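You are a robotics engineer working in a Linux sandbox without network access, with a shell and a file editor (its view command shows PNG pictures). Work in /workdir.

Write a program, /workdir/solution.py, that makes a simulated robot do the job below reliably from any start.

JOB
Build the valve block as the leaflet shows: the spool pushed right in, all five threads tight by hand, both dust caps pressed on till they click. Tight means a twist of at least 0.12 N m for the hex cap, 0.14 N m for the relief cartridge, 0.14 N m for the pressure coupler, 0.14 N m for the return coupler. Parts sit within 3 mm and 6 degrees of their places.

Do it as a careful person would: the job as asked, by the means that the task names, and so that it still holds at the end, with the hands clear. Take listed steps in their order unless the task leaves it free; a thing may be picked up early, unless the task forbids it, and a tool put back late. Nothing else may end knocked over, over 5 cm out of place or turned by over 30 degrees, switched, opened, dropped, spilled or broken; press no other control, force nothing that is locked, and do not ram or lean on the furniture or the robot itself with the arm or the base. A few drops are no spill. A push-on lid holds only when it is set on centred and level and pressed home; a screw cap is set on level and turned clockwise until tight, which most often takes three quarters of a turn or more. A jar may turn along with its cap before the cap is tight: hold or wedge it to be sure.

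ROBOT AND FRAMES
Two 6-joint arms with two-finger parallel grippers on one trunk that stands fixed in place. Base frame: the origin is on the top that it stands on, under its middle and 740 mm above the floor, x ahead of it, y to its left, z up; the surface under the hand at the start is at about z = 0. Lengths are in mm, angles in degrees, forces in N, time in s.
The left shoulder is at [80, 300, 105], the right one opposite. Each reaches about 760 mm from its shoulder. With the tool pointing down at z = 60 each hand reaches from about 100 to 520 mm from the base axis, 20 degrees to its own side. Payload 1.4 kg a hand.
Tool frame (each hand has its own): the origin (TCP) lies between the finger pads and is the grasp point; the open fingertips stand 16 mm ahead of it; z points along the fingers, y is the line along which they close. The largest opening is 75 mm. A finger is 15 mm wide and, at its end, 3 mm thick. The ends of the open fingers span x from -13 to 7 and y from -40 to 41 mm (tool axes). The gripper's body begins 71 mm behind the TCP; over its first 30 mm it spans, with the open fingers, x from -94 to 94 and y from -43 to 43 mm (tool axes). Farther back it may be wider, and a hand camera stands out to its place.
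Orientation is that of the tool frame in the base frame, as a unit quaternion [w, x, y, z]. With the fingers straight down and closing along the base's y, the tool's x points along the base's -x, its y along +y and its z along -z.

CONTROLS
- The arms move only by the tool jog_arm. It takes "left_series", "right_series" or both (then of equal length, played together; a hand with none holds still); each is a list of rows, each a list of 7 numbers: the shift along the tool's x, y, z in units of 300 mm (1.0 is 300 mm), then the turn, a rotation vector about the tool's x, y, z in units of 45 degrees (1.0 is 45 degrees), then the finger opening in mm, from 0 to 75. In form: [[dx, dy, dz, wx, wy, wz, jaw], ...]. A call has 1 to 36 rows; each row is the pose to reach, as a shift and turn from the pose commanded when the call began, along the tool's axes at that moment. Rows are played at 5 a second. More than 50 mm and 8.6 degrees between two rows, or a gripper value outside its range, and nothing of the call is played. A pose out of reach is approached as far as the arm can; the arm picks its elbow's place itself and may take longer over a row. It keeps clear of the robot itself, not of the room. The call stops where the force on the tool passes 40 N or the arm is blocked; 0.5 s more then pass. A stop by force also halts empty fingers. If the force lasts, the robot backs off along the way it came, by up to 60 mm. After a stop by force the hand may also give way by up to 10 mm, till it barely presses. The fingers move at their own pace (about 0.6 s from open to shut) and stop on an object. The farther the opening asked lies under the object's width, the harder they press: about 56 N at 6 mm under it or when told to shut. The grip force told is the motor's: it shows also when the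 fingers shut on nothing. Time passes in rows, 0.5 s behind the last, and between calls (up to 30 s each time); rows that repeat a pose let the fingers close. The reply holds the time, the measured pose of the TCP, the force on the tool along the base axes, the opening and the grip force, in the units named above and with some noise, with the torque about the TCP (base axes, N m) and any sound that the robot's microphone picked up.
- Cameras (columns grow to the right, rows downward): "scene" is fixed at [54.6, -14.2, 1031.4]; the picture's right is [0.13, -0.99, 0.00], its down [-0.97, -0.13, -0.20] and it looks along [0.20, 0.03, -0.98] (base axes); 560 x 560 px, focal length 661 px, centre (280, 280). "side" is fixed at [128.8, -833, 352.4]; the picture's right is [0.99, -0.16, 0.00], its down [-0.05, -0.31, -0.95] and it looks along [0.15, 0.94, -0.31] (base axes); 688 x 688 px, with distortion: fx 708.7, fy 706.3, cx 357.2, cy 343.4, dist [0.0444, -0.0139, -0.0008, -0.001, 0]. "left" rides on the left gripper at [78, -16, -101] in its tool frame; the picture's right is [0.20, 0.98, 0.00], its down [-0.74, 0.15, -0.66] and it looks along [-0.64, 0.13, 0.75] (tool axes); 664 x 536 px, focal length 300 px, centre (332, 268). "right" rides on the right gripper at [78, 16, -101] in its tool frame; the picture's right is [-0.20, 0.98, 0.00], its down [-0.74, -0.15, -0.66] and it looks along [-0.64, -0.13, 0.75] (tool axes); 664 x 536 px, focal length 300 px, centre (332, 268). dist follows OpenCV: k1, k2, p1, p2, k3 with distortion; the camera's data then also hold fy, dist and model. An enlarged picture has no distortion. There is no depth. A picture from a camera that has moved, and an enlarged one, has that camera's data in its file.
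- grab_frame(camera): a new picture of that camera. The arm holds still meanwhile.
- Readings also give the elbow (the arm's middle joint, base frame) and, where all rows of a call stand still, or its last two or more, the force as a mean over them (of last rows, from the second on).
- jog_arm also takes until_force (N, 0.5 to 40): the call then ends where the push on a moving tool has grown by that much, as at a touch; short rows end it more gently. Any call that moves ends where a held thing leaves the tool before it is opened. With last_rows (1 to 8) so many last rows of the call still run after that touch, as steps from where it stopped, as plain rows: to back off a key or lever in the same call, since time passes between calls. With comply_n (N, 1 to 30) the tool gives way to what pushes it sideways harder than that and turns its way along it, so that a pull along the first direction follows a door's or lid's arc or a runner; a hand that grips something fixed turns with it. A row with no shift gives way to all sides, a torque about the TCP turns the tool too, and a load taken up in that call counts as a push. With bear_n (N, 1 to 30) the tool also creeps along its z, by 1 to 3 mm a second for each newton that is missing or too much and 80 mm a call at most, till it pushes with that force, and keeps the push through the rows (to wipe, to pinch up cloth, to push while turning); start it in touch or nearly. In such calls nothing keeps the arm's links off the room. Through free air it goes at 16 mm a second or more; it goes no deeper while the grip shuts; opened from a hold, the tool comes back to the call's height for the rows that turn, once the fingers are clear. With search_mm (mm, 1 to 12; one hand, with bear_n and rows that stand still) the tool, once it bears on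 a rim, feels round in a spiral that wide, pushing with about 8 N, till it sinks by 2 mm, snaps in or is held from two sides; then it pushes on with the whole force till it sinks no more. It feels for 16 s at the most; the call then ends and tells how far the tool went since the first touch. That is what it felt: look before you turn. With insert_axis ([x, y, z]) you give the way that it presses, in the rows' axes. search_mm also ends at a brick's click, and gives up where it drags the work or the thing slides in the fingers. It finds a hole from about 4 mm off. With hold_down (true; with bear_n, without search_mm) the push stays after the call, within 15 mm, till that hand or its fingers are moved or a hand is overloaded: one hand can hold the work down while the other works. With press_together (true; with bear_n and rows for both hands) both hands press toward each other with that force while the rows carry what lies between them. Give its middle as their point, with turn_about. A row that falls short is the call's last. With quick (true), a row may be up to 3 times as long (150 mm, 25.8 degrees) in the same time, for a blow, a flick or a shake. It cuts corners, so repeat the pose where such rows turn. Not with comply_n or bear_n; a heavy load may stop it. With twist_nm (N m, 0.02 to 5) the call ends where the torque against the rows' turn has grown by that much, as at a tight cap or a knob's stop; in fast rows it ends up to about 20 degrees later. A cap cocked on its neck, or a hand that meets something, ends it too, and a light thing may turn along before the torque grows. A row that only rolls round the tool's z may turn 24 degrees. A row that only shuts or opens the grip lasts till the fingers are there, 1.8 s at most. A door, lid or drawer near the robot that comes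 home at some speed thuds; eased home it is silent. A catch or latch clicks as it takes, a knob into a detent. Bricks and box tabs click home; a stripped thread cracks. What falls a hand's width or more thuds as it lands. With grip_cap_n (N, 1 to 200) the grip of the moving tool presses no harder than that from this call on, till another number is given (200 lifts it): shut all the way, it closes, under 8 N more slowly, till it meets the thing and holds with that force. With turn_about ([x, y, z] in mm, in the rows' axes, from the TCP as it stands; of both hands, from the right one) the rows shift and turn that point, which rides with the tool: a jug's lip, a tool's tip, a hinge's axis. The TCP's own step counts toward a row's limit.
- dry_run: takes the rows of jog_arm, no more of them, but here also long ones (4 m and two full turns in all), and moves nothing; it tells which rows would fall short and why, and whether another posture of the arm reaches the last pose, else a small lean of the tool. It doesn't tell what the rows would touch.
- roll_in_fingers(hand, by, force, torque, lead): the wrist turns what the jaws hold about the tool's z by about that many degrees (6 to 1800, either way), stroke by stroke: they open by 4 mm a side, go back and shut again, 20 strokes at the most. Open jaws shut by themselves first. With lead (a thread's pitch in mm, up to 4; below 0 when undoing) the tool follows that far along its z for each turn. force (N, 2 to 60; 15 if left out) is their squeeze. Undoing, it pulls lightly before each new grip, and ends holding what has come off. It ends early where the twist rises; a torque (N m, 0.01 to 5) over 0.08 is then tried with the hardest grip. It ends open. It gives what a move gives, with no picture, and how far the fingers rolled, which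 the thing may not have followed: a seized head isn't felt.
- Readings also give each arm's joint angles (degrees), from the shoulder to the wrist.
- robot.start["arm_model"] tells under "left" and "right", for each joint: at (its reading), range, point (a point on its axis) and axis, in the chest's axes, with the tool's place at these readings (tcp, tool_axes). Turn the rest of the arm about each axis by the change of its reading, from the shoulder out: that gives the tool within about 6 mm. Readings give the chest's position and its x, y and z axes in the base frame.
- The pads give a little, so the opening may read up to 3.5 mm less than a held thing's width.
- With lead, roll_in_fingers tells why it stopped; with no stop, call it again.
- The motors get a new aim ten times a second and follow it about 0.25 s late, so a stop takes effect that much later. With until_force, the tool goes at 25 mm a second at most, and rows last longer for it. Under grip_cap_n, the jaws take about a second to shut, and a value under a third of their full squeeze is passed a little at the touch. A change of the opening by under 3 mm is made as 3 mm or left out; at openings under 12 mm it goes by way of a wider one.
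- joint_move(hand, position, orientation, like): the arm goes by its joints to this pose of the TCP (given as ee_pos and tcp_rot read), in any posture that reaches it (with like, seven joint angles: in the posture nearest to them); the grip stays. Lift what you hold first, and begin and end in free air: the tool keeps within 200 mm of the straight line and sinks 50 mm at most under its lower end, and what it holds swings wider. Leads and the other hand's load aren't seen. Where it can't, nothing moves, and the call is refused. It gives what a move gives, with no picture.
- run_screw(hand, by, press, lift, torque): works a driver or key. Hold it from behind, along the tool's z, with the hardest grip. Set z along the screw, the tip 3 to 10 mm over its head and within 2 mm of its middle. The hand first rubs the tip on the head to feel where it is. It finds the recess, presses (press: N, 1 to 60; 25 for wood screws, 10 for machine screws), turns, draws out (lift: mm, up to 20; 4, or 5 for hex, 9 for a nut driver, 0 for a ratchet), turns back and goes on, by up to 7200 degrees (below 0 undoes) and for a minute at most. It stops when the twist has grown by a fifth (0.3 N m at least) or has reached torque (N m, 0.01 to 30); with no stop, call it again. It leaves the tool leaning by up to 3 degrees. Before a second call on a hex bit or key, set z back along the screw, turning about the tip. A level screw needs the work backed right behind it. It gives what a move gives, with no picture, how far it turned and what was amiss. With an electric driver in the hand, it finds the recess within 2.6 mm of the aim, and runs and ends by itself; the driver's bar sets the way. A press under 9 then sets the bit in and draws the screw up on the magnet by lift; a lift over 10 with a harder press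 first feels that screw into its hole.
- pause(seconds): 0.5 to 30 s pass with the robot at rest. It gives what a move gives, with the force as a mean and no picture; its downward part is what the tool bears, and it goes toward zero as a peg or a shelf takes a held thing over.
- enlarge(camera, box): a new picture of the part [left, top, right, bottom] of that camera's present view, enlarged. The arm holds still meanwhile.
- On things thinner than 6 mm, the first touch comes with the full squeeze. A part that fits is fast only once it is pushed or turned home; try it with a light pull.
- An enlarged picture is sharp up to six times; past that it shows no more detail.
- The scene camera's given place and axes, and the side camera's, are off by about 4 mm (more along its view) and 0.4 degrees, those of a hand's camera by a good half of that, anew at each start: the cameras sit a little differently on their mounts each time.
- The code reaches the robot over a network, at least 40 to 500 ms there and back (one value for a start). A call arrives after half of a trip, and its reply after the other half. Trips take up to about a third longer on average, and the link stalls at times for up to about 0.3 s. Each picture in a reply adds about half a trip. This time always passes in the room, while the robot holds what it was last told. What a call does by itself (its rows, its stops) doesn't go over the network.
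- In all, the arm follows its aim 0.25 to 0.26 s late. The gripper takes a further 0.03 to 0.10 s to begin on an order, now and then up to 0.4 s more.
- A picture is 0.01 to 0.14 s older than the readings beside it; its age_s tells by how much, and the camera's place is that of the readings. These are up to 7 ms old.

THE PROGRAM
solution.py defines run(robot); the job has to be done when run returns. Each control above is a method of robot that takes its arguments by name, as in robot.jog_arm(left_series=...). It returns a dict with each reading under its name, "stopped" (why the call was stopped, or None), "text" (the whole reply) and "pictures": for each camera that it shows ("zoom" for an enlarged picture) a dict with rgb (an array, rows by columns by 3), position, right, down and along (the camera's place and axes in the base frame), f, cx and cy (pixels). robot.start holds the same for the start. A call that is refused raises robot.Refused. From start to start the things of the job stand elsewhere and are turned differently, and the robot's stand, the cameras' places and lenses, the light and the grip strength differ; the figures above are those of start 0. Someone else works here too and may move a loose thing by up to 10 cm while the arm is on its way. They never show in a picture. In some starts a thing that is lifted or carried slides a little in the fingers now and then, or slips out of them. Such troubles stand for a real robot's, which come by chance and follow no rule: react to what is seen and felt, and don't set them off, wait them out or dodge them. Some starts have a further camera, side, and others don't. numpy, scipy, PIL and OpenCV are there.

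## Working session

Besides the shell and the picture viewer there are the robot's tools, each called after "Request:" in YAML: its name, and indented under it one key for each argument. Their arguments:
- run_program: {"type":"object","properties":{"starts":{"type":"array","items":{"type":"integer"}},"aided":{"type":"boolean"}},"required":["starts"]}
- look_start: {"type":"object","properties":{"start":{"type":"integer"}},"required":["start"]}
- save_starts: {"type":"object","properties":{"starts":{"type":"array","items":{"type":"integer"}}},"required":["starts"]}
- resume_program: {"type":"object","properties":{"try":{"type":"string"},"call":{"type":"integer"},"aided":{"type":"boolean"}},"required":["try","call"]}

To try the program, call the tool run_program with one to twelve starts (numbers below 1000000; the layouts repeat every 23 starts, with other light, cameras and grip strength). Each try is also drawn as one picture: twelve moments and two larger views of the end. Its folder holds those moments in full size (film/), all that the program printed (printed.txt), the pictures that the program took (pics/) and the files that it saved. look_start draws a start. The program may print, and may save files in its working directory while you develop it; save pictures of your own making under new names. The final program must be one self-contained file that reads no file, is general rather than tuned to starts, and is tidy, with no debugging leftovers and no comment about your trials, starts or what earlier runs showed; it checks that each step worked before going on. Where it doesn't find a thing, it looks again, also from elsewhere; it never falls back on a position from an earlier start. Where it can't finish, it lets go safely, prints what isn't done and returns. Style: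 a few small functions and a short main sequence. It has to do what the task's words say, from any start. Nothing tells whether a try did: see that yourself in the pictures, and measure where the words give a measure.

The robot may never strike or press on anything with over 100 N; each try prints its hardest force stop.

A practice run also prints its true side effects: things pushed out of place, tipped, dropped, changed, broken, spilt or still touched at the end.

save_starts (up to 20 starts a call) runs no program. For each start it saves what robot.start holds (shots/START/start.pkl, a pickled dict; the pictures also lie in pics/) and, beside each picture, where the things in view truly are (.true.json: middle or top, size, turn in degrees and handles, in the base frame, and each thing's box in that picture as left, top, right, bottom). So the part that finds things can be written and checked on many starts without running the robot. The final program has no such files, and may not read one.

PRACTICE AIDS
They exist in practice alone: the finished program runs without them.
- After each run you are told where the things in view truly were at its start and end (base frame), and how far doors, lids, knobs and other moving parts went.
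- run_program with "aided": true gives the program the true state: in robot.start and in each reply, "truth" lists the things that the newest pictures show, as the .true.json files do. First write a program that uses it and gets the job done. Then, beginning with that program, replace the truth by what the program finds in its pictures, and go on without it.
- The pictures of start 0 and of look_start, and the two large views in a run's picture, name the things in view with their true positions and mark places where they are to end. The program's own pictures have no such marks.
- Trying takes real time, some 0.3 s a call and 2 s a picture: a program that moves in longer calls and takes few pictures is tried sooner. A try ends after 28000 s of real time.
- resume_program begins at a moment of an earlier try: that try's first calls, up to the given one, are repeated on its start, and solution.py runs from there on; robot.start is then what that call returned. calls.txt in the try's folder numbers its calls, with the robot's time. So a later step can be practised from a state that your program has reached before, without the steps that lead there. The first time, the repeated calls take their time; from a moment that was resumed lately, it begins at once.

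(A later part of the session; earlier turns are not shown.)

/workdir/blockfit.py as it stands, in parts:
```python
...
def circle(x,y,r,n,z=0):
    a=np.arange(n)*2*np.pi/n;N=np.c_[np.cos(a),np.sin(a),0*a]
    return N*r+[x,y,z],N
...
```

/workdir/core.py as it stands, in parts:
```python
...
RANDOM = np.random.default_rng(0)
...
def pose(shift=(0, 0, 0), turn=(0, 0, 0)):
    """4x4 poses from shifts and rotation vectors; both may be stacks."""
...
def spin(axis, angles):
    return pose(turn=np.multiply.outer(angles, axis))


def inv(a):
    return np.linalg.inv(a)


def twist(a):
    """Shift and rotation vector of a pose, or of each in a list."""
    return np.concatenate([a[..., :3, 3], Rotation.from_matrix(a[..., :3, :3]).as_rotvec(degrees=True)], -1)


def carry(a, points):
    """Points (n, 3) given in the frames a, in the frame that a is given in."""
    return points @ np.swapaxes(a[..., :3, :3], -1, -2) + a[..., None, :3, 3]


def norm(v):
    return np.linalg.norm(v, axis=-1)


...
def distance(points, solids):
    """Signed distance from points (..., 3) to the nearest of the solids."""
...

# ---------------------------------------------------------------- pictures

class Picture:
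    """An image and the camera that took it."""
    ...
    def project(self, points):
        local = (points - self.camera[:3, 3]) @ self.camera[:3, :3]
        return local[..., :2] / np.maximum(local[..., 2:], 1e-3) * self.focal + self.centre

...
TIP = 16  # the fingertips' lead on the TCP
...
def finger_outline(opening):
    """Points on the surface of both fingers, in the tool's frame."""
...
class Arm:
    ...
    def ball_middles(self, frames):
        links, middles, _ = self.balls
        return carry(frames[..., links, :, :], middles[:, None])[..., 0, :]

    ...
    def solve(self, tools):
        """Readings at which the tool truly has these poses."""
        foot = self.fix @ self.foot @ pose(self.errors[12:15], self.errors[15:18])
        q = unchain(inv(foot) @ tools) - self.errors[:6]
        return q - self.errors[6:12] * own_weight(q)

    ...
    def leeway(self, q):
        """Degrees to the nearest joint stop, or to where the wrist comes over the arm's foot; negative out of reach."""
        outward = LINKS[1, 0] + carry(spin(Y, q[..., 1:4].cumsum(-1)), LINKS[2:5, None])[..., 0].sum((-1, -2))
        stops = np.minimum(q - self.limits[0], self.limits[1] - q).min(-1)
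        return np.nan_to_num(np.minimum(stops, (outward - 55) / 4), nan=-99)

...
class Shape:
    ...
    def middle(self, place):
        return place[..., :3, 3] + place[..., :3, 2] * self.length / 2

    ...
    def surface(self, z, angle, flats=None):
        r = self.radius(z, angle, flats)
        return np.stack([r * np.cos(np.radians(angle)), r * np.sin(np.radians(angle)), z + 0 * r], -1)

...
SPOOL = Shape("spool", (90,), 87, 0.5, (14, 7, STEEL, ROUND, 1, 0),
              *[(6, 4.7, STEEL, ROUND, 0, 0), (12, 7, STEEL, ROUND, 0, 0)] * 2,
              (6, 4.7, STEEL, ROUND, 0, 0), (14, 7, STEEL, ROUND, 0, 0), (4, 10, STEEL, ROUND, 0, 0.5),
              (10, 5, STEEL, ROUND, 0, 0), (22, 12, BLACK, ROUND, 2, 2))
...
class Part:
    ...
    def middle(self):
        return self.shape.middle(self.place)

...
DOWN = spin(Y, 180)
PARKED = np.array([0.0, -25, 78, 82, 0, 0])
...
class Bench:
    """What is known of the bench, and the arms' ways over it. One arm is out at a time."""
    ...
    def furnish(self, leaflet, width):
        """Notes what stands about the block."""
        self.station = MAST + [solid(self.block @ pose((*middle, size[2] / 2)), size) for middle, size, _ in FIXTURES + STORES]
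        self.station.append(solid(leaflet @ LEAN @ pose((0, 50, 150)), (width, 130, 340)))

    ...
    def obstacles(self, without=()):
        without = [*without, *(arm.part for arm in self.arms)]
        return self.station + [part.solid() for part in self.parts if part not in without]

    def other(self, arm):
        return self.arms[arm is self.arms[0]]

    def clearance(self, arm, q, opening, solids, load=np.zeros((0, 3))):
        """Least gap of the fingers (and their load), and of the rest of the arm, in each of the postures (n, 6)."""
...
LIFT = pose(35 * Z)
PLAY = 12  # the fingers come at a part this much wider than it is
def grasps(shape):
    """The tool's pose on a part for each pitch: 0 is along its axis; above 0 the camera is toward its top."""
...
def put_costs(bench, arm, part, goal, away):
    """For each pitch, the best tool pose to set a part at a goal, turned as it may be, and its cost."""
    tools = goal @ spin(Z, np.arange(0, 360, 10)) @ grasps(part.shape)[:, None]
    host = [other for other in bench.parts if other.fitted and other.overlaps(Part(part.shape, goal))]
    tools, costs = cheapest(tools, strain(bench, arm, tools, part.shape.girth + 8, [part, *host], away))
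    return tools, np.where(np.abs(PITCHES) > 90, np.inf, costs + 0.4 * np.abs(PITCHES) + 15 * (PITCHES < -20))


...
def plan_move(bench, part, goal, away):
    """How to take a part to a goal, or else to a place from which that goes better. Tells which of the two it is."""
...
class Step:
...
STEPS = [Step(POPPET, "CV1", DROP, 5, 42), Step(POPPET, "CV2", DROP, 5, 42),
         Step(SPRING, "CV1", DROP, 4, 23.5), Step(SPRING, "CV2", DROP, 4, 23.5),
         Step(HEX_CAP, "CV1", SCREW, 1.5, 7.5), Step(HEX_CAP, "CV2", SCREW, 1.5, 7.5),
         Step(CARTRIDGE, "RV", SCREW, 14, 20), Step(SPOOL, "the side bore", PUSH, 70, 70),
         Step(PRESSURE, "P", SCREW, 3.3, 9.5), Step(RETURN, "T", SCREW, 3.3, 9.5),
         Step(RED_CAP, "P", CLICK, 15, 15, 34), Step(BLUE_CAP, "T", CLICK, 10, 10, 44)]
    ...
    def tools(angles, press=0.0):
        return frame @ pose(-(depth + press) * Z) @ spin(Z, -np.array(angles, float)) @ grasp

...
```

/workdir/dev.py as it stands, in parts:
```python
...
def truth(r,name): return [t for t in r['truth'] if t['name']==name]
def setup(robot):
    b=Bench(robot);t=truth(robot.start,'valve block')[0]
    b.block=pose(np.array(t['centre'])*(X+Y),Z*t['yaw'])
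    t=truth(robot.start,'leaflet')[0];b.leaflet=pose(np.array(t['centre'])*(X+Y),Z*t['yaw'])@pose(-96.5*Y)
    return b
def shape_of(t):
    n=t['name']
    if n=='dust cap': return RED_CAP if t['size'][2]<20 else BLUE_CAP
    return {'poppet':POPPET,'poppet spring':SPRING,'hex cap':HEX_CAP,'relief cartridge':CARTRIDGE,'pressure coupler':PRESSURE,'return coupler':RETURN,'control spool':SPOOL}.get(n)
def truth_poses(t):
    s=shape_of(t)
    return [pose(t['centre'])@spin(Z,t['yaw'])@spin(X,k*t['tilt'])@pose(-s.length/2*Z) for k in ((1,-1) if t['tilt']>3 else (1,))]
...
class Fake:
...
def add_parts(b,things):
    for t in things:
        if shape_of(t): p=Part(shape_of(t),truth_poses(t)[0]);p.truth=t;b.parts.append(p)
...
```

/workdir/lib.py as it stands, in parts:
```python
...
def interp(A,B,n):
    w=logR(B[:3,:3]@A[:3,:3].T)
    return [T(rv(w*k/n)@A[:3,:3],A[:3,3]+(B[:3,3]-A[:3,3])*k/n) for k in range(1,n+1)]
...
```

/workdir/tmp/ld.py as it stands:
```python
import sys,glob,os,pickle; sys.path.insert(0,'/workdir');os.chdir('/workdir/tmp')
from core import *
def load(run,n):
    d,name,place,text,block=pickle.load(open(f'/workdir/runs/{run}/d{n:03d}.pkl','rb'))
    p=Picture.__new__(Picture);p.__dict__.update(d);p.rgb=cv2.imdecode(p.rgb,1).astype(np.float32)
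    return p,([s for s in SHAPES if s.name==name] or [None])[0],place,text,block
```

```bash
cd /workdir/tmp && nproc && free -g | head -2 && cat > x16.py <<'EOF'
from ld import *
import dev,core,time
core.log=lambda *a:None
def why(b,arm,tools,opening,without,away=LIFT):
    flat=tools.reshape(-1,4,4);q=arm.solve(np.array([flat,away@flat]))
    ok0=(flat[:,2,2]<0.1)&(np.abs(flat[:,2,1])<0.7)
    stops=np.nan_to_num(np.minimum(q-arm.limits[0],arm.limits[1]-q).min(-1),nan=-99).min(0)
    lee=arm.leeway(q).min(0)
    a=ok0&(stops>3);c=ok0&(lee>3)
    out='dir %d reach %d stops %d rad %d'%(ok0.sum(),(ok0&(stops>-99)).sum(),a.sum(),c.sum())
    if a.any():
        f,bd=np.reshape(b.clearance(arm,q[:,a].reshape(-1,6),opening,b.obstacles(without)),(2,2,-1)).min(1)
        out+=' fing ok %d body ok %d both %d (rad ok %d) best f %.1f b %.1f'%((f>.8).sum(),(bd>5).sum(),((f>.8)&(bd>5)).sum(),((f>.8)&(bd>5)&c[a]).sum(),f[bd>5].max(initial=-99),bd[f>.8].max(initial=-99))
    return out
for s in map(int,sys.argv[1:]):
    t0=time.time();r=dev.Fake(s);b=Bench(r);tr=r.start['truth'];tb=[t for t in tr if t['name']=='valve block'][0];b.block=pose(np.array(tb['centre'])*(X+Y),Z*tb['yaw'])
    t=dev.truth(r.start,'leaflet')[0];b.furnish(pose(np.array(t['centre'])*(X+Y),Z*t['yaw'])@pose(-96.5*Y),460);dev.add_parts(b,tr);out=[]
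    for st in STEPS:
        ps=[p for p in b.parts if p.shape is st.shape and not p.fitted]
        if not ps: continue
        p=ps[0];mouth=b.block@st.local;goal,hover=mouth@pose(-st.entry*Z),pose((st.entry+8)*mouth[:3,2])
        if st.shape is SPOOL: p.place=max(dev.truth_poses(p.truth),key=lambda P:P[:3,2]@b.block[:3,0])
        try:
            m,d=plan_move(b,p,goal,pose(15*Z)@hover)
        except Setback as e:
            print(s,st.name,'at',p.middle(),'tilt',p.truth['tilt'],'local',carry(inv(b.block),p.middle()[None])[0],'block',twist(b.block)[[0,1,5]],'feet',[a.foot[:2,3] for a in b.arms])
            for arm in b.arms:
                place=p.place;level=np.degrees(np.arctan2(place[2,1],place[2,0]));rolls=np.arange(0,360,60) if p.shape.flats else level+np.arange(0,360,15)
                print('   take',arm.name,why(b,arm,place@spin(Z,rolls)@grasps(p.shape)[:,None],p.shape.girth+PLAY,[p]),'| put',put_costs(b,arm,p,goal,pose(15*Z)@hover)[1].min())
        p.place=mouth@pose(-st.seat*Z);p.fitted=True
EOF
for l in 8 10 13 14 4 15 18 19 21 22 1 2; do OMP_NUM_THREADS=1 python3 x16.py $l > x16_$l.txt 2>&1 & done; wait; cat x16_*.txt
```

```text
2
               total        used        free      shared  buff/cache   available
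Mem:               3           0           3           0           0           3
10 poppet at CV1 at [282. 148.   7.] tilt 90 local [-118.    7.    7.] block [275.  30. -90.] feet [array([ 60., 300.]), array([  60., -300.])]
   take left dir 130 reach 124 stops 42 rad 42 fing ok 0 body ok 29 both 0 (rad ok 0) best f 0.1 b -99.0 | put 18.053305618157182
   take right dir 130 reach 31 stops 20 rad 20 fing ok 0 body ok 4 both 0 (rad ok 0) best f -1.7 b -99.0 | put 24.156446880074835
10 spring at CV1 at [145. 286.   8.] tilt 0 local [-256. -130.    8.] block [275.  30. -90.] feet [array([ 60., 300.]), array([  60., -300.])]
   take left dir 504 reach 504 stops 221 rad 211 fing ok 87 body ok 2 both 0 (rad ok 0) best f -0.7 b 4.5 | put 18.05329865433289
   take right dir 504 reach 149 stops 74 rad 74 fing ok 61 body ok 0 both 0 (rad ok 0) best f -99.0 b -5.0 | put 24.156404827964263
13 relief cartridge at RV at [ 276. -217.   13.] tilt 90 local [247.   1.  13.] block [275.  30. -90.] feet [array([ 60., 300.]), array([  60., -300.])]
   take left dir 130 reach 84 stops 37 rad 37 fing ok 0 body ok 4 both 0 (rad ok 0) best f -3.3 b -99.0 | put 6.013724422627145
   take right dir 130 reach 130 stops 39 rad 39 fing ok 0 body ok 26 both 0 (rad ok 0) best f -2.4 b -99.0 | put 6.115164448963365
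14 relief cartridge at RV at [ 279. -241.   13.] tilt 90 local [321.   4.  13.] block [275.  80. -90.] feet [array([ 60., 300.]), array([  60., -300.])]
   take left dir 130 reach 86 stops 37 rad 37 fing ok 0 body ok 14 both 0 (rad ok 0) best f -2.6 b -99.0 | put 6.143798436215507
   take right dir 130 reach 130 stops 52 rad 52 fing ok 0 body ok 30 both 0 (rad ok 0) best f -2.1 b -99.0 | put 6.008752765129877
15 spool at the side bore at [768. -25.  23.] tilt 90 local [248. -50.  23.] block [520.  25.   0.] feet [array([ 60., 300.]), array([  60., -300.])]
   take left dir 130 reach 0 stops 0 rad 0 | put inf
   take right dir 130 reach 0 stops 0 rad 0 | put inf
15 pressure coupler at P at [ 758. -194.   12.] tilt 90 local [ 238. -219.   12.] block [520.  25.   0.] feet [array([ 60., 300.]), array([  60., -300.])]
   take left dir 130 reach 0 stops 0 rad 0 | put 19.7858741180815
   take right dir 130 reach 0 stops 0 rad 0 | put 25.950753308936225
18 poppet at CV1 at [303. -36.   9.] tilt 0 local [-134.   28.    9.] block [ 275. -170.  -90.] feet [array([ 60., 300.]), array([  60., -300.])]
   take left dir 504 reach 328 stops 168 rad 168 fing ok 0 body ok 75 both 0 (rad ok 0) best f 0.5 b -99.0 | put 24.135942031445758
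   take right dir 504 reach 397 stops 182 rad 182 fing ok 4 body ok 65 both 0 (rad ok 0) best f -1.1 b -0.9 | put 18.139195372201357
18 return coupler at T at [ 400. -195.   14.] tilt 88 local [ 25. 125.  14.] block [ 275. -170.  -90.] feet [array([ 60., 300.]), array([  60., -300.])]
   take left dir 130 reach 14 stops 5 rad 5 fing ok 3 body ok 0 both 0 (rad ok 0) best f -99.0 b -2.7 | put 31.03261403731633
   take right dir 130 reach 70 stops 18 rad 18 fing ok 6 body ok 0 both 0 (rad ok 0) best f -99.0 b -2.7 | put 6.06367622552265
19 red dust cap at P at [-12. 292.   9.] tilt 0 local [-212. -237.    9.] block [225.  80. -90.] feet [array([ 60., 300.]), array([  60., -300.])]
   take left dir 504 reach 504 stops 173 rad 170 fing ok 54 body ok 0 both 0 (rad ok 0) best f -99.0 b 4.4 | put 6.123487013027973
   take right dir 504 reach 146 stops 67 rad 67 fing ok 64 body ok 0 both 0 (rad ok 0) best f -99.0 b -22.2 | put 12.341570060139809
21 relief cartridge at RV at [177.  90.  13.] tilt 95 local [-110.  -48.   13.] block [225. -20. -90.] feet [array([ 60., 300.]), array([  60., -300.])]
   take left dir 130 reach 130 stops 71 rad 71 fing ok 1 body ok 28 both 0 (rad ok 0) best f 0.8 b 1.4 | put 6.014143220374117
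   take right dir 130 reach 40 stops 13 rad 13 fing ok 1 body ok 2 both 0 (rad ok 0) best f 0.4 b 1.4 | put 6.0307899773188325
21 pressure coupler at P at [347.  -9.  12.] tilt 90 local [-11. 122.  12.] block [225. -20. -90.] feet [array([ 60., 300.]), array([  60., -300.])]
   take left dir 130 reach 51 stops 27 rad 27 fing ok 6 body ok 0 both 0 (rad ok 0) best f -99.0 b -2.7 | put 6.116094667560744
   take right dir 130 reach 50 stops 15 rad 15 fing ok 6 body ok 0 both 0 (rad ok 0) best f -99.0 b -3.6 | put 6.064665841909462
22 pressure coupler at P at [ 278. -153.   12.] tilt 90 local [233.   3.  12.] block [275.  80. -90.] feet [array([ 60., 300.]), array([  60., -300.])]
   take left dir 130 reach 92 stops 70 rad 70 fing ok 0 body ok 11 both 0 (rad ok 0) best f -5.1 b -99.0 | put 6.066029276507885
   take right dir 130 reach 127 stops 22 rad 22 fing ok 0 body ok 17 both 0 (rad ok 0) best f -2.1 b -99.0 | put 17.569969338206775
4 hex cap at CV2 at [222. 203.  11.] tilt 64 local [-123.   -3.   11.] block [225.  80. -90.] feet [array([ 60., 300.]), array([  60., -300.])]
   take left dir 60 reach 58 stops 21 rad 20 fing ok 0 body ok 3 both 0 (rad ok 0) best f -7.7 b -99.0 | put 0.06343373558800074
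   take right dir 60 reach 16 stops 6 rad 6 fing ok 1 body ok 0 both 0 (rad ok 0) best f -99.0 b -14.4 | put 6.003815892119792
8 return coupler at T at [ 278. -368.   14.] tilt 88 local [298.   3.  14.] block [275. -70. -90.] feet [array([ 60., 300.]), array([  60., -300.])]
   take left dir 130 reach 49 stops 16 rad 16 fing ok 0 body ok 0 both 0 (rad ok 0) best f -99.0 b -99.0 | put 17.184590137544564
   take right dir 130 reach 130 stops 92 rad 92 fing ok 0 body ok 47 both 0 (rad ok 0) best f -2.0 b -99.0 | put 6.02412698651952
```

```bash
cd /workdir/tmp && cat > x17.py <<'EOF'
from ld import *
import dev,core
cases=[(10,(282,148,7)),(10,(145,286,8)),(13,(276,-217,13)),(14,(279,-241,13)),(18,(303,-36,9)),(18,(400,-195,14)),(19,(-12,292,9)),(21,(177,90,13)),(21,(347,-9,12)),(22,(278,-153,12)),(4,(222,203,11)),(8,(278,-368,14))]
ims=[]
for s,p in cases:
    r=dev.Fake(s);pic=Picture(r.start['pictures']['scene']);u=pic.project(np.array(p,float))
    im=(255*(pic.rgb/255)**.75).astype(np.uint8)[:,:,::-1]
    M=np.array([[4,0,200-4*u[0]],[0,4,200-4*u[1]]]);c=cv2.warpAffine(im,M,(400,400),flags=cv2.INTER_CUBIC)
    cv2.circle(c,(200,200),60,(0,255,255),1);cv2.putText(c,str(s),(5,30),0,1,(0,255,255),2);ims.append(c)
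cv2.imwrite('o.png',np.vstack([np.hstack(ims[i:i+4]) for i in range(0,12,4)]))
for s,p in cases:
    for n in (s,s+23):
        if n>39: continue
        r=dev.Fake(n);t=min([t for t in r.start['truth']],key=lambda t:norm(np.array(t['centre'])-p));print(n,t['name'],t['centre'],t['yaw'],t['tilt'])
EOF
python3 x17.py
```

```text
10 poppet [282.0, 148.0, 7.0] -146.0 90
33 poppet [282.0, 148.0, 7.0] -146.0 90
10 poppet spring [145.0, 286.0, 8.0] 23.0 0
33 poppet spring [145.0, 286.0, 8.0] 23.0 0
13 relief cartridge [276.0, -217.0, 13.0] 160.0 90
36 relief cartridge [276.0, -217.0, 13.0] 160.0 90
14 relief cartridge [279.0, -241.0, 13.0] 172.0 90
37 relief cartridge [279.0, -241.0, 13.0] 172.0 90
18 poppet [303.0, -36.0, 9.0] -109.0 0
18 return coupler [400.0, -195.0, 14.0] 76.0 88
19 dust cap [-12.0, 292.0, 9.0] 86.0 0
21 relief cartridge [177.0, 90.0, 13.0] 132.0 95
21 pressure coupler [347.0, -9.0, 12.0] 98.0 90
22 pressure coupler [278.0, -153.0, 12.0] 150.0 90
4 hex cap [222.0, 203.0, 11.0] -140.0 64
27 hex cap [222.0, 203.0, 11.0] -140.0 64
8 return coupler [278.0, -368.0, 14.0] -177.0 88
31 return coupler [278.0, -368.0, 14.0] -177.0 88
```

View /workdir/tmp/o.png

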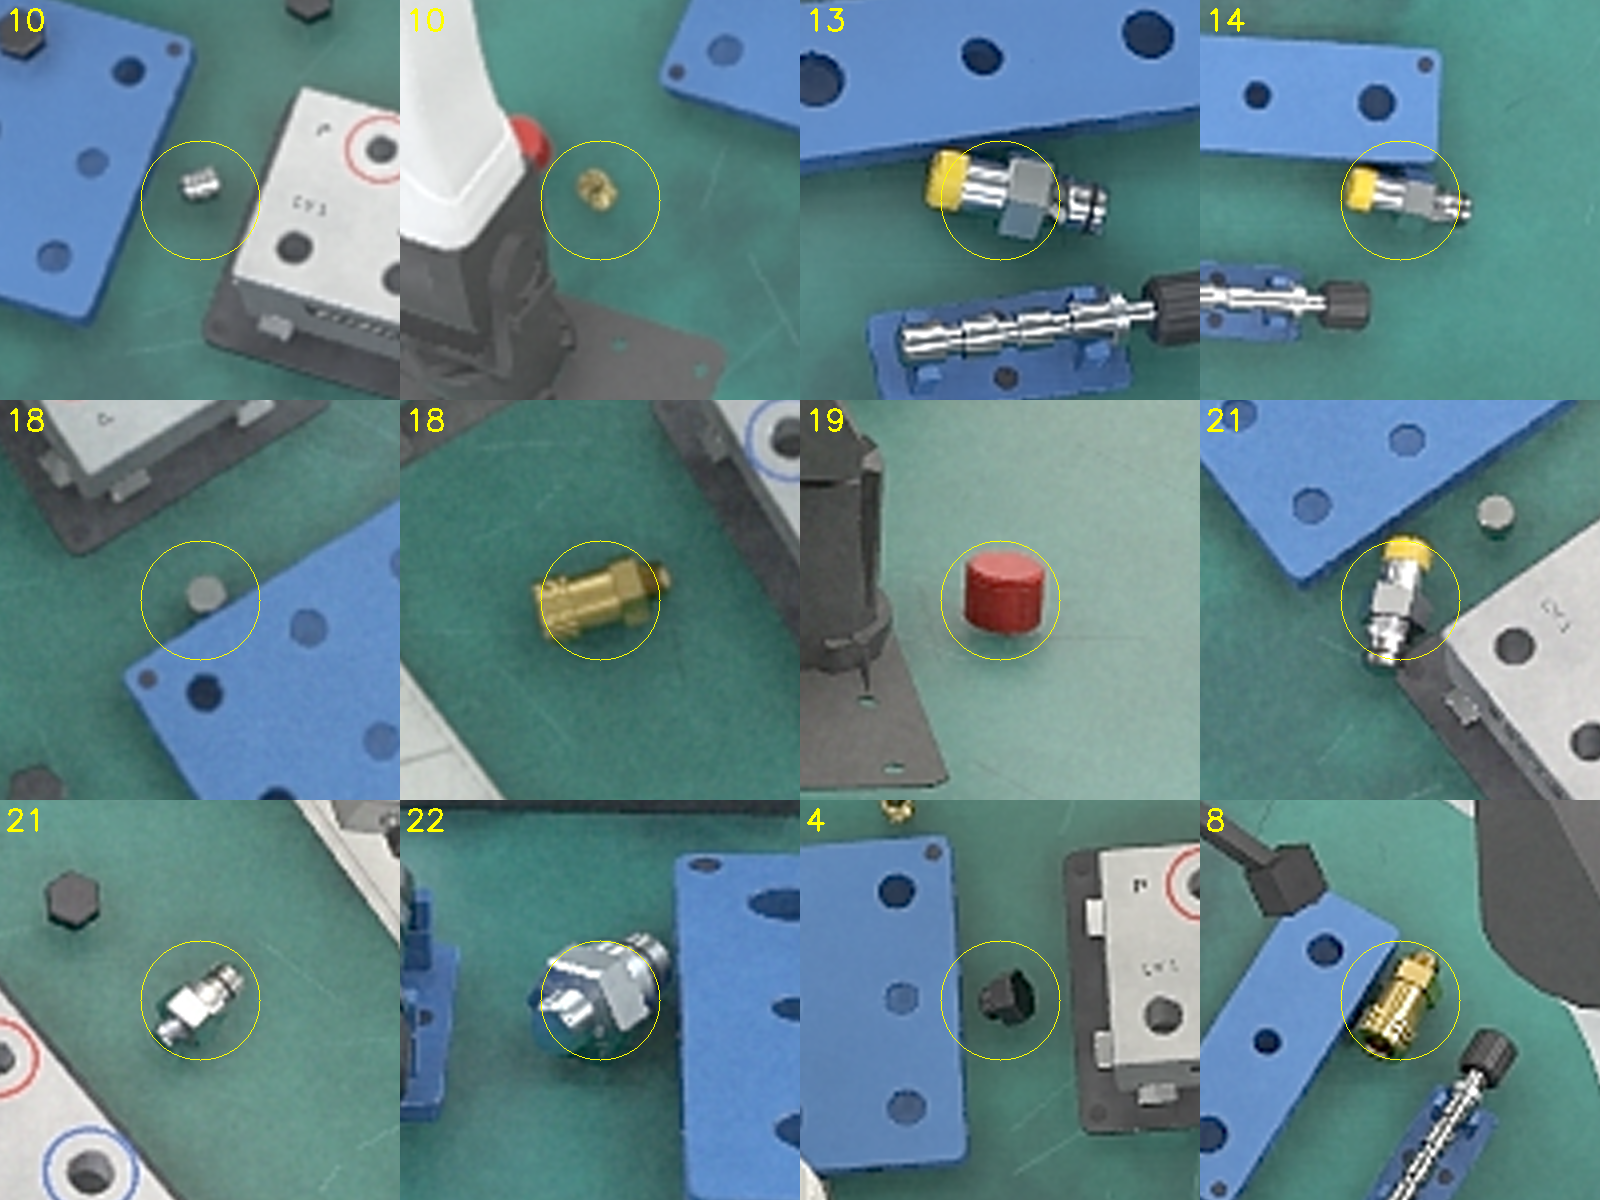

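View /workdir/shots/15/pics/000_scene.png

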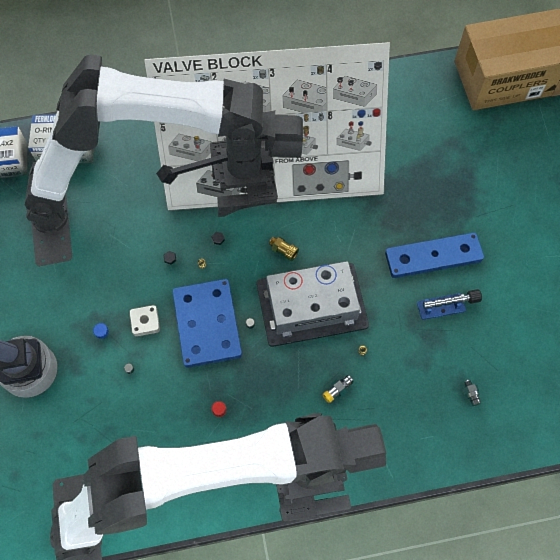

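```bash
cd /workdir/tmp && cat > x18.py <<'EOF'
from ld import *
import dev,core,time
core.log=lambda *a:None
def setup(s):
    r=dev.Fake(s);b=Bench(r);tr=r.start['truth'];tb=[t for t in tr if t['name']=='valve block'][0];b.block=pose(np.array(tb['centre'])*(X+Y),Z*tb['yaw'])
    t=dev.truth(r.start,'leaflet')[0];b.leaf=pose(np.array(t['centre'])*(X+Y),Z*t['yaw'])@pose(-96.5*Y);b.furnish(b.leaf,460);dev.add_parts(b,tr)
    if s+23<40:
        for t in dev.Fake(s+23).start['truth']:
            if dev.shape_of(t) and min(norm(p.middle()-t['centre']) for p in b.parts)>5: dev.add_parts(b,[t])
    return b
if __name__=='__main__':
  for s in range(23):
    b=setup(s);print(s,twist(b.block)[[0,1,5]],'leaf',twist(inv(b.block)@b.leaf)[[0,1,5]],[a.foot[:2,3] for a in b.arms][0],len(b.parts),'far',max(min(norm(p.middle()-a.foot[:3,3]) for a in b.arms) for p in b.parts).round(),'near',min(min(norm(p.middle()-a.foot[:3,3]) for a in b.arms) for p in b.parts).round())
  print(b.arms[0].limits)
EOF
python3 x18.py
```

```text
0 [275.  30. -90.] leaf [ 52.82 230.22  18.  ] [ 60. 300.] 12 far 422.0 near 115.0
1 [275.  30. -90.] leaf [ 37.57 206.44  -8.  ] [ 60. 300.] 12 far 430.0 near 117.0
2 [275.  80. -90.] leaf [-36.68 199.51  -1.  ] [ 60. 300.] 12 far 391.0 near 119.0
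3 [275.  30. -90.] leaf [-43.95 218.63   3.  ] [ 60. 300.] 12 far 409.0 near 88.0
4 [225.  80. -90.] leaf [ 52.68 172.51   1.  ] [ 60. 300.] 12 far 377.0 near 149.0
5 [275. -70. -90.] leaf [-123.41  199.87   -5.  ] [ 60. 300.] 12 far 414.0 near 112.0
6 [ 275. -270.  -90.] leaf [ -3.05 169.63  -3.  ] [ 60. 300.] 12 far 451.0 near 165.0
7 [275. -70. -90.] leaf [-110.59  161.87    5.  ] [ 60. 300.] 12 far 440.0 near 144.0
8 [275. -70. -90.] leaf [ 86.41 186.27  11.  ] [ 60. 300.] 12 far 438.0 near 130.0
9 [275. -70. -90.] leaf [-50.68 228.51  -1.  ] [ 60. 300.] 12 far 405.0 near 132.0
10 [275.  30. -90.] leaf [-52.24 179.97  10.  ] [ 60. 300.] 12 far 389.0 near 87.0
11 [275. -70. -90.] leaf [-12.  214.5   0. ] [ 60. 300.] 12 far 415.0 near 120.0
12 [275.  30. -90.] leaf [ 12.68 201.51   1.  ] [ 60. 300.] 12 far 413.0 near 122.0
13 [275.  30. -90.] leaf [ 59.91 211.03  -6.  ] [ 60. 300.] 12 far 423.0 near 83.0
14 [275.  80. -90.] leaf [-68.59 218.87   5.  ] [ 60. 300.] 12 far 428.0 near 102.0
15 [520.  25.   0.] leaf [-24.09 220.03  -6.  ] [ 60. 300.] 12 far 760.0 near 257.0
16 [225. 180. -90.] leaf [-65.73 203.74  -4.  ] [ 60. 300.] 12 far 458.0 near 150.0
17 [275.  30. -90.] leaf [-80.95 206.63   3.  ] [ 60. 300.] 11 far 414.0 near 111.0
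18 [ 275. -170.  -90.] leaf [  2.09 207.03   6.  ] [ 60. 300.] 12 far 497.0 near 97.0
19 [225.  80. -90.] leaf [ 17.02 159.79 -15.  ] [ 60. 300.] 12 far 327.0 near 73.0
20 [275. 130. -90.] leaf [-21.27 211.74   4.  ] [ 60. 300.] 12 far 433.0 near 83.0
21 [225. -20. -90.] leaf [ 45.91 209.03  -6.  ] [ 60. 300.] 11 far 409.0 near 122.0
22 [275.  80. -90.] leaf [-45.32 218.51   1.  ] [ 60. 300.] 12 far 421.0 near 84.0
[[-173.  -88.    2.  -88.  -88. -118.]
 [ 148.  118.  175.   88.   88.  118.]]
```

```bash
cd /workdir/tmp && cat > x19.py <<'EOF'
from x18 import *
cases=[(10,(282,148,7)),(10,(145,286,8)),(13,(276,-217,13)),(14,(279,-241,13)),(18,(303,-36,9)),(18,(400,-195,14)),(19,(-12,292,9)),(21,(177,90,13)),(21,(347,-9,12)),(22,(278,-153,12)),(4,(222,203,11)),(8,(278,-368,14)),(15,(768,-25,23)),(15,(758,-194,12))]
HEEL=np.array([(16, -6), (12, -9), (6, -14), (0, -19), (-8, -26), (-18, -38),(-30, -56), (-42, -74), (-55, -98)])[::-1].T
def girth(shape,g):
    p=carry(inv(g),shape.surface(np.arange(.5,shape.length)[:,None],np.arange(0,360,30)).reshape(-1,3))
    return 2*np.abs(p[...,1]*((p[...,2]<TIP)&(p[...,0]<6.5)&(p[...,0]>np.interp(p[...,2],*HEEL)))).max(-1)
def family(shape):
    P=np.array([s*p for p in range(30,151,10) for s in (1,-1)]);H=np.arange(5,shape.length-4,6);out=[]
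    for p in P:
        for h in H:
            for d in (3.5,6):
                t=spin(Y,p)@DOWN;c=carry(t,np.array([[6.5,0,TIP],[-6,0,TIP]]));k=c[:,0].argmax() if p<0 else c[:,0].argmin()
                beyond=c[k,0]-np.sign(-p)*d
                g=pose((-beyond,0,h-carry(t,np.array([[0,0,TIP-d]]))[0,2]))@t
                out.append((p,h,d,g,girth(shape,g)))
    return out
if __name__=='__main__':
  for s,c in cases:
    b=setup(s);p=min(b.parts,key=lambda p:norm(p.middle()-c));order=[st.shape for st in STEPS].index(p.shape)
    b.parts=[q for q in b.parts if [st.shape for st in STEPS].index(q.shape)>=order]
    for place in dev.truth_poses(p.truth)[:1] if p.shape is not SPOOL else [max(dev.truth_poses(p.truth),key=lambda P:P[:3,2]@b.block[:3,0])]:
      res=[]
      for arm in b.arms:
        level=np.degrees(np.arctan2(place[2,1],place[2,0]));rolls=level+np.arange(0,360,15)
        for pi,h,d,g,w in family(p.shape):
            flat=place@spin(Z,rolls)@g;q=arm.solve(np.array([flat,LIFT@flat]));lee=arm.leeway(q).min(0)
            a=(lee>3)&(flat[:,2,2]<.1)&(np.abs(flat[:,2,1])<.7)
            if a.any():
                f,bd=np.reshape(b.clearance(arm,q[:,a].reshape(-1,6),w+6,b.obstacles([p])),(2,2,-1)).min(1)
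                for k in range(a.sum()): res.append((min(f[k],4)+min(bd[k]-5,8)*.3+min(f[k]-.8,0)*3+min(bd[k]-5,0),arm.name,pi,h,d,round(w),round(f[k],1),round(bd[k],1),round(flat[a][k,2,1],2),round(np.degrees(np.arccos(-flat[a][k,2,2])))))
      res.sort(reverse=True);print(s,p.shape.name,'n ok',sum(r[6]>.8 and r[7]>5 for r in res));[print('    ',*r[1:]) for r in res[:3]]
EOF
python3 x19.py
```

```text
10 poppet n ok 16
     right -110 11.0 3.5 15 3.5 13.0 0.0 20
     left 70 11.0 3.5 15 3.5 28.9 0.0 20
     left 70 5.0 3.5 15 3.5 26.6 0.0 20
10 spring n ok 1
     left 30 11.0 3.5 14 5.5 4.3 0.0 30
     left 30 11.0 3.5 14 1.0 10.3 0.0 30
     left 30 11.0 6 14 3.3 3.1 0.0 30
13 relief cartridge n ok 279
     right 120 5.0 3.5 18 6.2 17.1 -0.26 33
     right 110 11.0 3.5 19 6.1 35.6 -0.26 25
     right 110 5.0 3.5 18 6.2 35.9 -0.26 25
14 relief cartridge n ok 256
     right 120 11.0 3.5 19 6.1 17.1 0.26 33
     right 120 5.0 6 19 6.8 26.1 0.0 30
     right 120 5.0 3.5 18 7.9 28.6 0.0 30
18 poppet n ok 0
     right -30 11.0 3.5 15 -1.3 9.1 0.0 30
     right -30 11.0 3.5 15 3.0 -3.2 0.0 30
     right -30 11.0 3.5 15 1.5 -3.2 0.0 30
18 return coupler n ok 139
     right -90 23.0 3.5 27 5.5 16.7 0.26 15
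     right -90 17.0 3.5 27 5.2 21.7 0.26 15
     right -90 11.0 6 27 7.2 15.0 0.0 2
19 red dust cap n ok 0
     left 30 11.0 3.5 24 5.0 2.9 0.0 30
     left 30 11.0 6 24 2.8 2.5 0.0 30
     left 30 11.0 3.5 24 5.0 -1.0 0.0 30
21 relief cartridge n ok 304
     right -90 35.0 3.5 26 4.2 23.6 0.0 5
     right -100 35.0 6 26 4.2 19.8 0.0 5
     right -100 35.0 3.5 26 4.8 22.3 0.0 5
21 pressure coupler n ok 165
     right -90 11.0 6 24 6.0 15.5 0.0 0
     right -90 11.0 3.5 24 8.5 16.6 0.0 0
     right -90 5.0 6 24 6.0 20.8 0.0 0
22 pressure coupler n ok 155
     right -70 5.0 3.5 24 4.0 29.1 -0.26 25
     right -80 11.0 3.5 24 4.4 35.1 -0.26 18
     right -80 5.0 3.5 24 4.1 46.9 0.0 10
4 hex cap n ok 4
     right -80 11 3.5 22 3.3 6.4 -0.23 21
     right -90 11 3.5 22 1.4 12.4 0.0 26
     left 60 5 3.5 22 1.1 25.6 -0.23 14
8 return coupler n ok 81
     right 110 5.0 3.5 17 3.7 17.4 0.5 37
     right 110 5.0 3.5 17 3.5 32.2 0.26 26
     right 120 5.0 3.5 17 3.5 13.2 0.26 35
15 spool n ok 0
     left -150 5 3.5 14 -7.3 -9.5 -0.5 64
     left -150 5 6 14 -9.4 -8.3 -0.5 64
     right -150 29 3.5 14 -8.1 -20.8 0.5 64
15 pressure coupler n ok 0
```

```bash
cd /workdir/tmp && cat > x20.py <<'EOF'
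from x19 import *
def terms(b,arm,q,opening,solids):
    frames=arm.frames(q);fingers=carry(frames[:,6],finger_outline(opening));links,_,radii=arm.balls
    balls,others=arm.ball_middles(frames),b.other(arm).ball_middles(b.other(arm).frames(PARKED));hand,trunk=links>=3,links<=1
    return np.array([(np.minimum(distance(balls[:, ~trunk], solids), balls[:, ~trunk, 2]) - radii[~trunk]).min(1),
                (norm(balls[:, hand, None] - balls[:, None, trunk]) - radii[hand, None] - radii[trunk]).min((1, 2)) - 5,
                (norm(fingers[:, ::3, None] - balls[:, None, trunk]) - radii[trunk]).min((1, 2)) - 5,
                (norm(balls[:, ~trunk, None] - others) - radii[~trunk, None] - radii).min((1, 2)) - 25]).min(1)
for s,c in [(10,(145,286,8)),(18,(303,-36,9)),(19,(-12,292,9)),(4,(222,203,11)),(10,(282,148,7))]:
    b=setup(s);p=min(b.parts,key=lambda p:norm(p.middle()-c));order=[st.shape for st in STEPS].index(p.shape)
    b.parts=[q for q in b.parts if [st.shape for st in STEPS].index(q.shape)>=order];sh=p.shape;n=40000
    for arm in b.arms:
        roll,pitch,h,x,z=RANDOM.uniform((0,-150,4,-3,TIP-7),(360,150,sh.length-4,3,TIP-3.5),(n,5)).T
        flat=p.place@spin(Z,roll)@pose(h[:,None]*Z)@spin(Y,pitch)@DOWN@pose(-np.c_[x,0*x,z])
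        q=arm.solve(np.array([flat,LIFT@flat]));lee=arm.leeway(q).min(0);a=(lee>3)&(flat[:,2,2]<.1)&(np.abs(flat[:,2,1])<.7)
        if not a.any(): continue
        f,bd=np.reshape(b.clearance(arm,q[:,a].reshape(-1,6),sh.girth+6,b.obstacles([p])),(2,2,-1)).min(1)
        m=np.minimum(f,4)+np.minimum(bd-5,8)*.3+np.minimum(f-.8,0)*3+np.minimum(bd-5,0)
        print(s,sh.name,arm.name,'able',a.sum(),'ok',((f>.8)&(bd>5)).sum())
        for k in np.argsort(-m)[:2]: print('    ',np.array([v[a][k] for v in (pitch,h,x,z)]),'f %.1f'%f[k],terms(b,arm,q[:,a][:,k],sh.girth+6,b.obstacles([p])),q[0,a][k].round(),lee[a][k].round())
EOF
python3 x20.py
```

```text
10 spring left able 11767 ok 40
     [16.51 10.8   2.62 12.14] f 4.3 [ 36.93  10.65  14.66 463.1 ] [ 14. -11. 144.  62.   6. -20.] 16.0
     [19.43  9.35 -2.98 11.67] f 4.8 [ 31.79   6.82  13.54 466.1 ] [ 12.  -8. 143.  63.   6. -18.] 15.0
10 spring right able 2908 ok 0
     [-55.     9.88   1.59  11.42] f 3.7 [ -7.63 191.3  310.34  -7.18] [ 72.  53.  61.  29. -46. -45.] 42.0
     [-56.57   9.63   2.55  10.2 ] f 3.6 [-11.9  196.3  331.95 -10.13] [ 72.  49.  72.  16. -42. -36.] 46.0
18 poppet left able 9040 ok 36
     [-6.52 13.04  2.88 10.97] f 3.5 [ 26.98 153.44 242.88 156.88] [-56.  37.  76.  60.   4.  35.] 20.0
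     [-6.99 10.22  2.59 10.85] f 3.2 [ 24.61 156.44 245.68 159.67] [-56.  37.  77.  59.   4.  35.] 22.0
18 poppet right able 9648 ok 3
     [-21.83  11.31  -2.84  11.42] f 1.4 [ 14.11 174.39 255.39 258.36] [ 44.  15. 111.  39. -17. -47.] 41.0
     [-20.25  10.35  -2.53  11.12] f 1.1 [ 16.51 167.41 256.12 252.56] [ 45.  16. 110.  39. -14. -43.] 41.0
19 red dust cap left able 8743 ok 1
     [37.25 12.96  2.29 11.59] f 4.4 [  8.63   6.87   4.8  340.26] [-133.    8.  141.   67.   11.  -15.] 11.0
     [32.03 13.32  2.15 11.55] f 5.2 [ 20.18   4.66   3.87 358.21] [-138.    2.  142.   66.   10.  -15.] 12.0
19 red dust cap right able 3007 ok 0
     [-58.66  11.65  -0.79  11.17] f 2.9 [-23.26 200.37 357.28 -20.09] [105.  44.  84.  -0.  33.  24.] 55.0
     [-59.14  12.1   -1.68   9.28] f 1.6 [-22.51 200.72 359.97 -21.19] [105.  44.  85.  -2.  32.  23.] 56.0
4 hex cap left able 3584 ok 4
     [56.01  8.51  1.81 12.28] f 1.1 [ 28.69  11.97 105.43 379.9 ] [-26.  -8. 135.  48.  10.  19.] 31.0
     [55.82  8.17  0.86 12.22] f 1.7 [ 27.22   9.27 103.27 375.16] [-28. -10. 136.  47.   8.  19.] 32.0
4 hex cap right able 2318 ok 25
     [-80.34   6.25  -0.29  12.42] f 2.9 [ 11.48 165.65 238.74  23.43] [ 72.  57.  43.  67. -11. -55.] 10.0
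     [-85.78  11.63  -2.42  12.37] f 2.9 [ 11.36 172.45 253.2   32.06] [ 70.  54.  48.  62. -17. -56.] 17.0
10 poppet left able 2726 ok 16
     [71.93  9.75  2.26 12.46] f 2.2 [ 24.89  68.47 167.67 338.97] [-33.  -2. 131.  34.   7.  22.] 44.0
     [73.13  7.45  2.55 12.45] f 1.7 [ 27.08  75.54 172.72 347.46] [-31.   1. 128.  37.  10.  23.] 42.0
10 poppet right able 2862 ok 16
     [-104.02   10.95    2.67   12.47] f 2.2 [ 13.59 168.72 239.41  82.2 ] [ 64.  54.  48.  68. -12. -59.] 10.0
     [-103.51    4.33    1.36   12.47] f 2.2 [ 14.47 157.57 220.49  84.69] [ 63.  56.  43.  73. -12. -60.] 4.0
```

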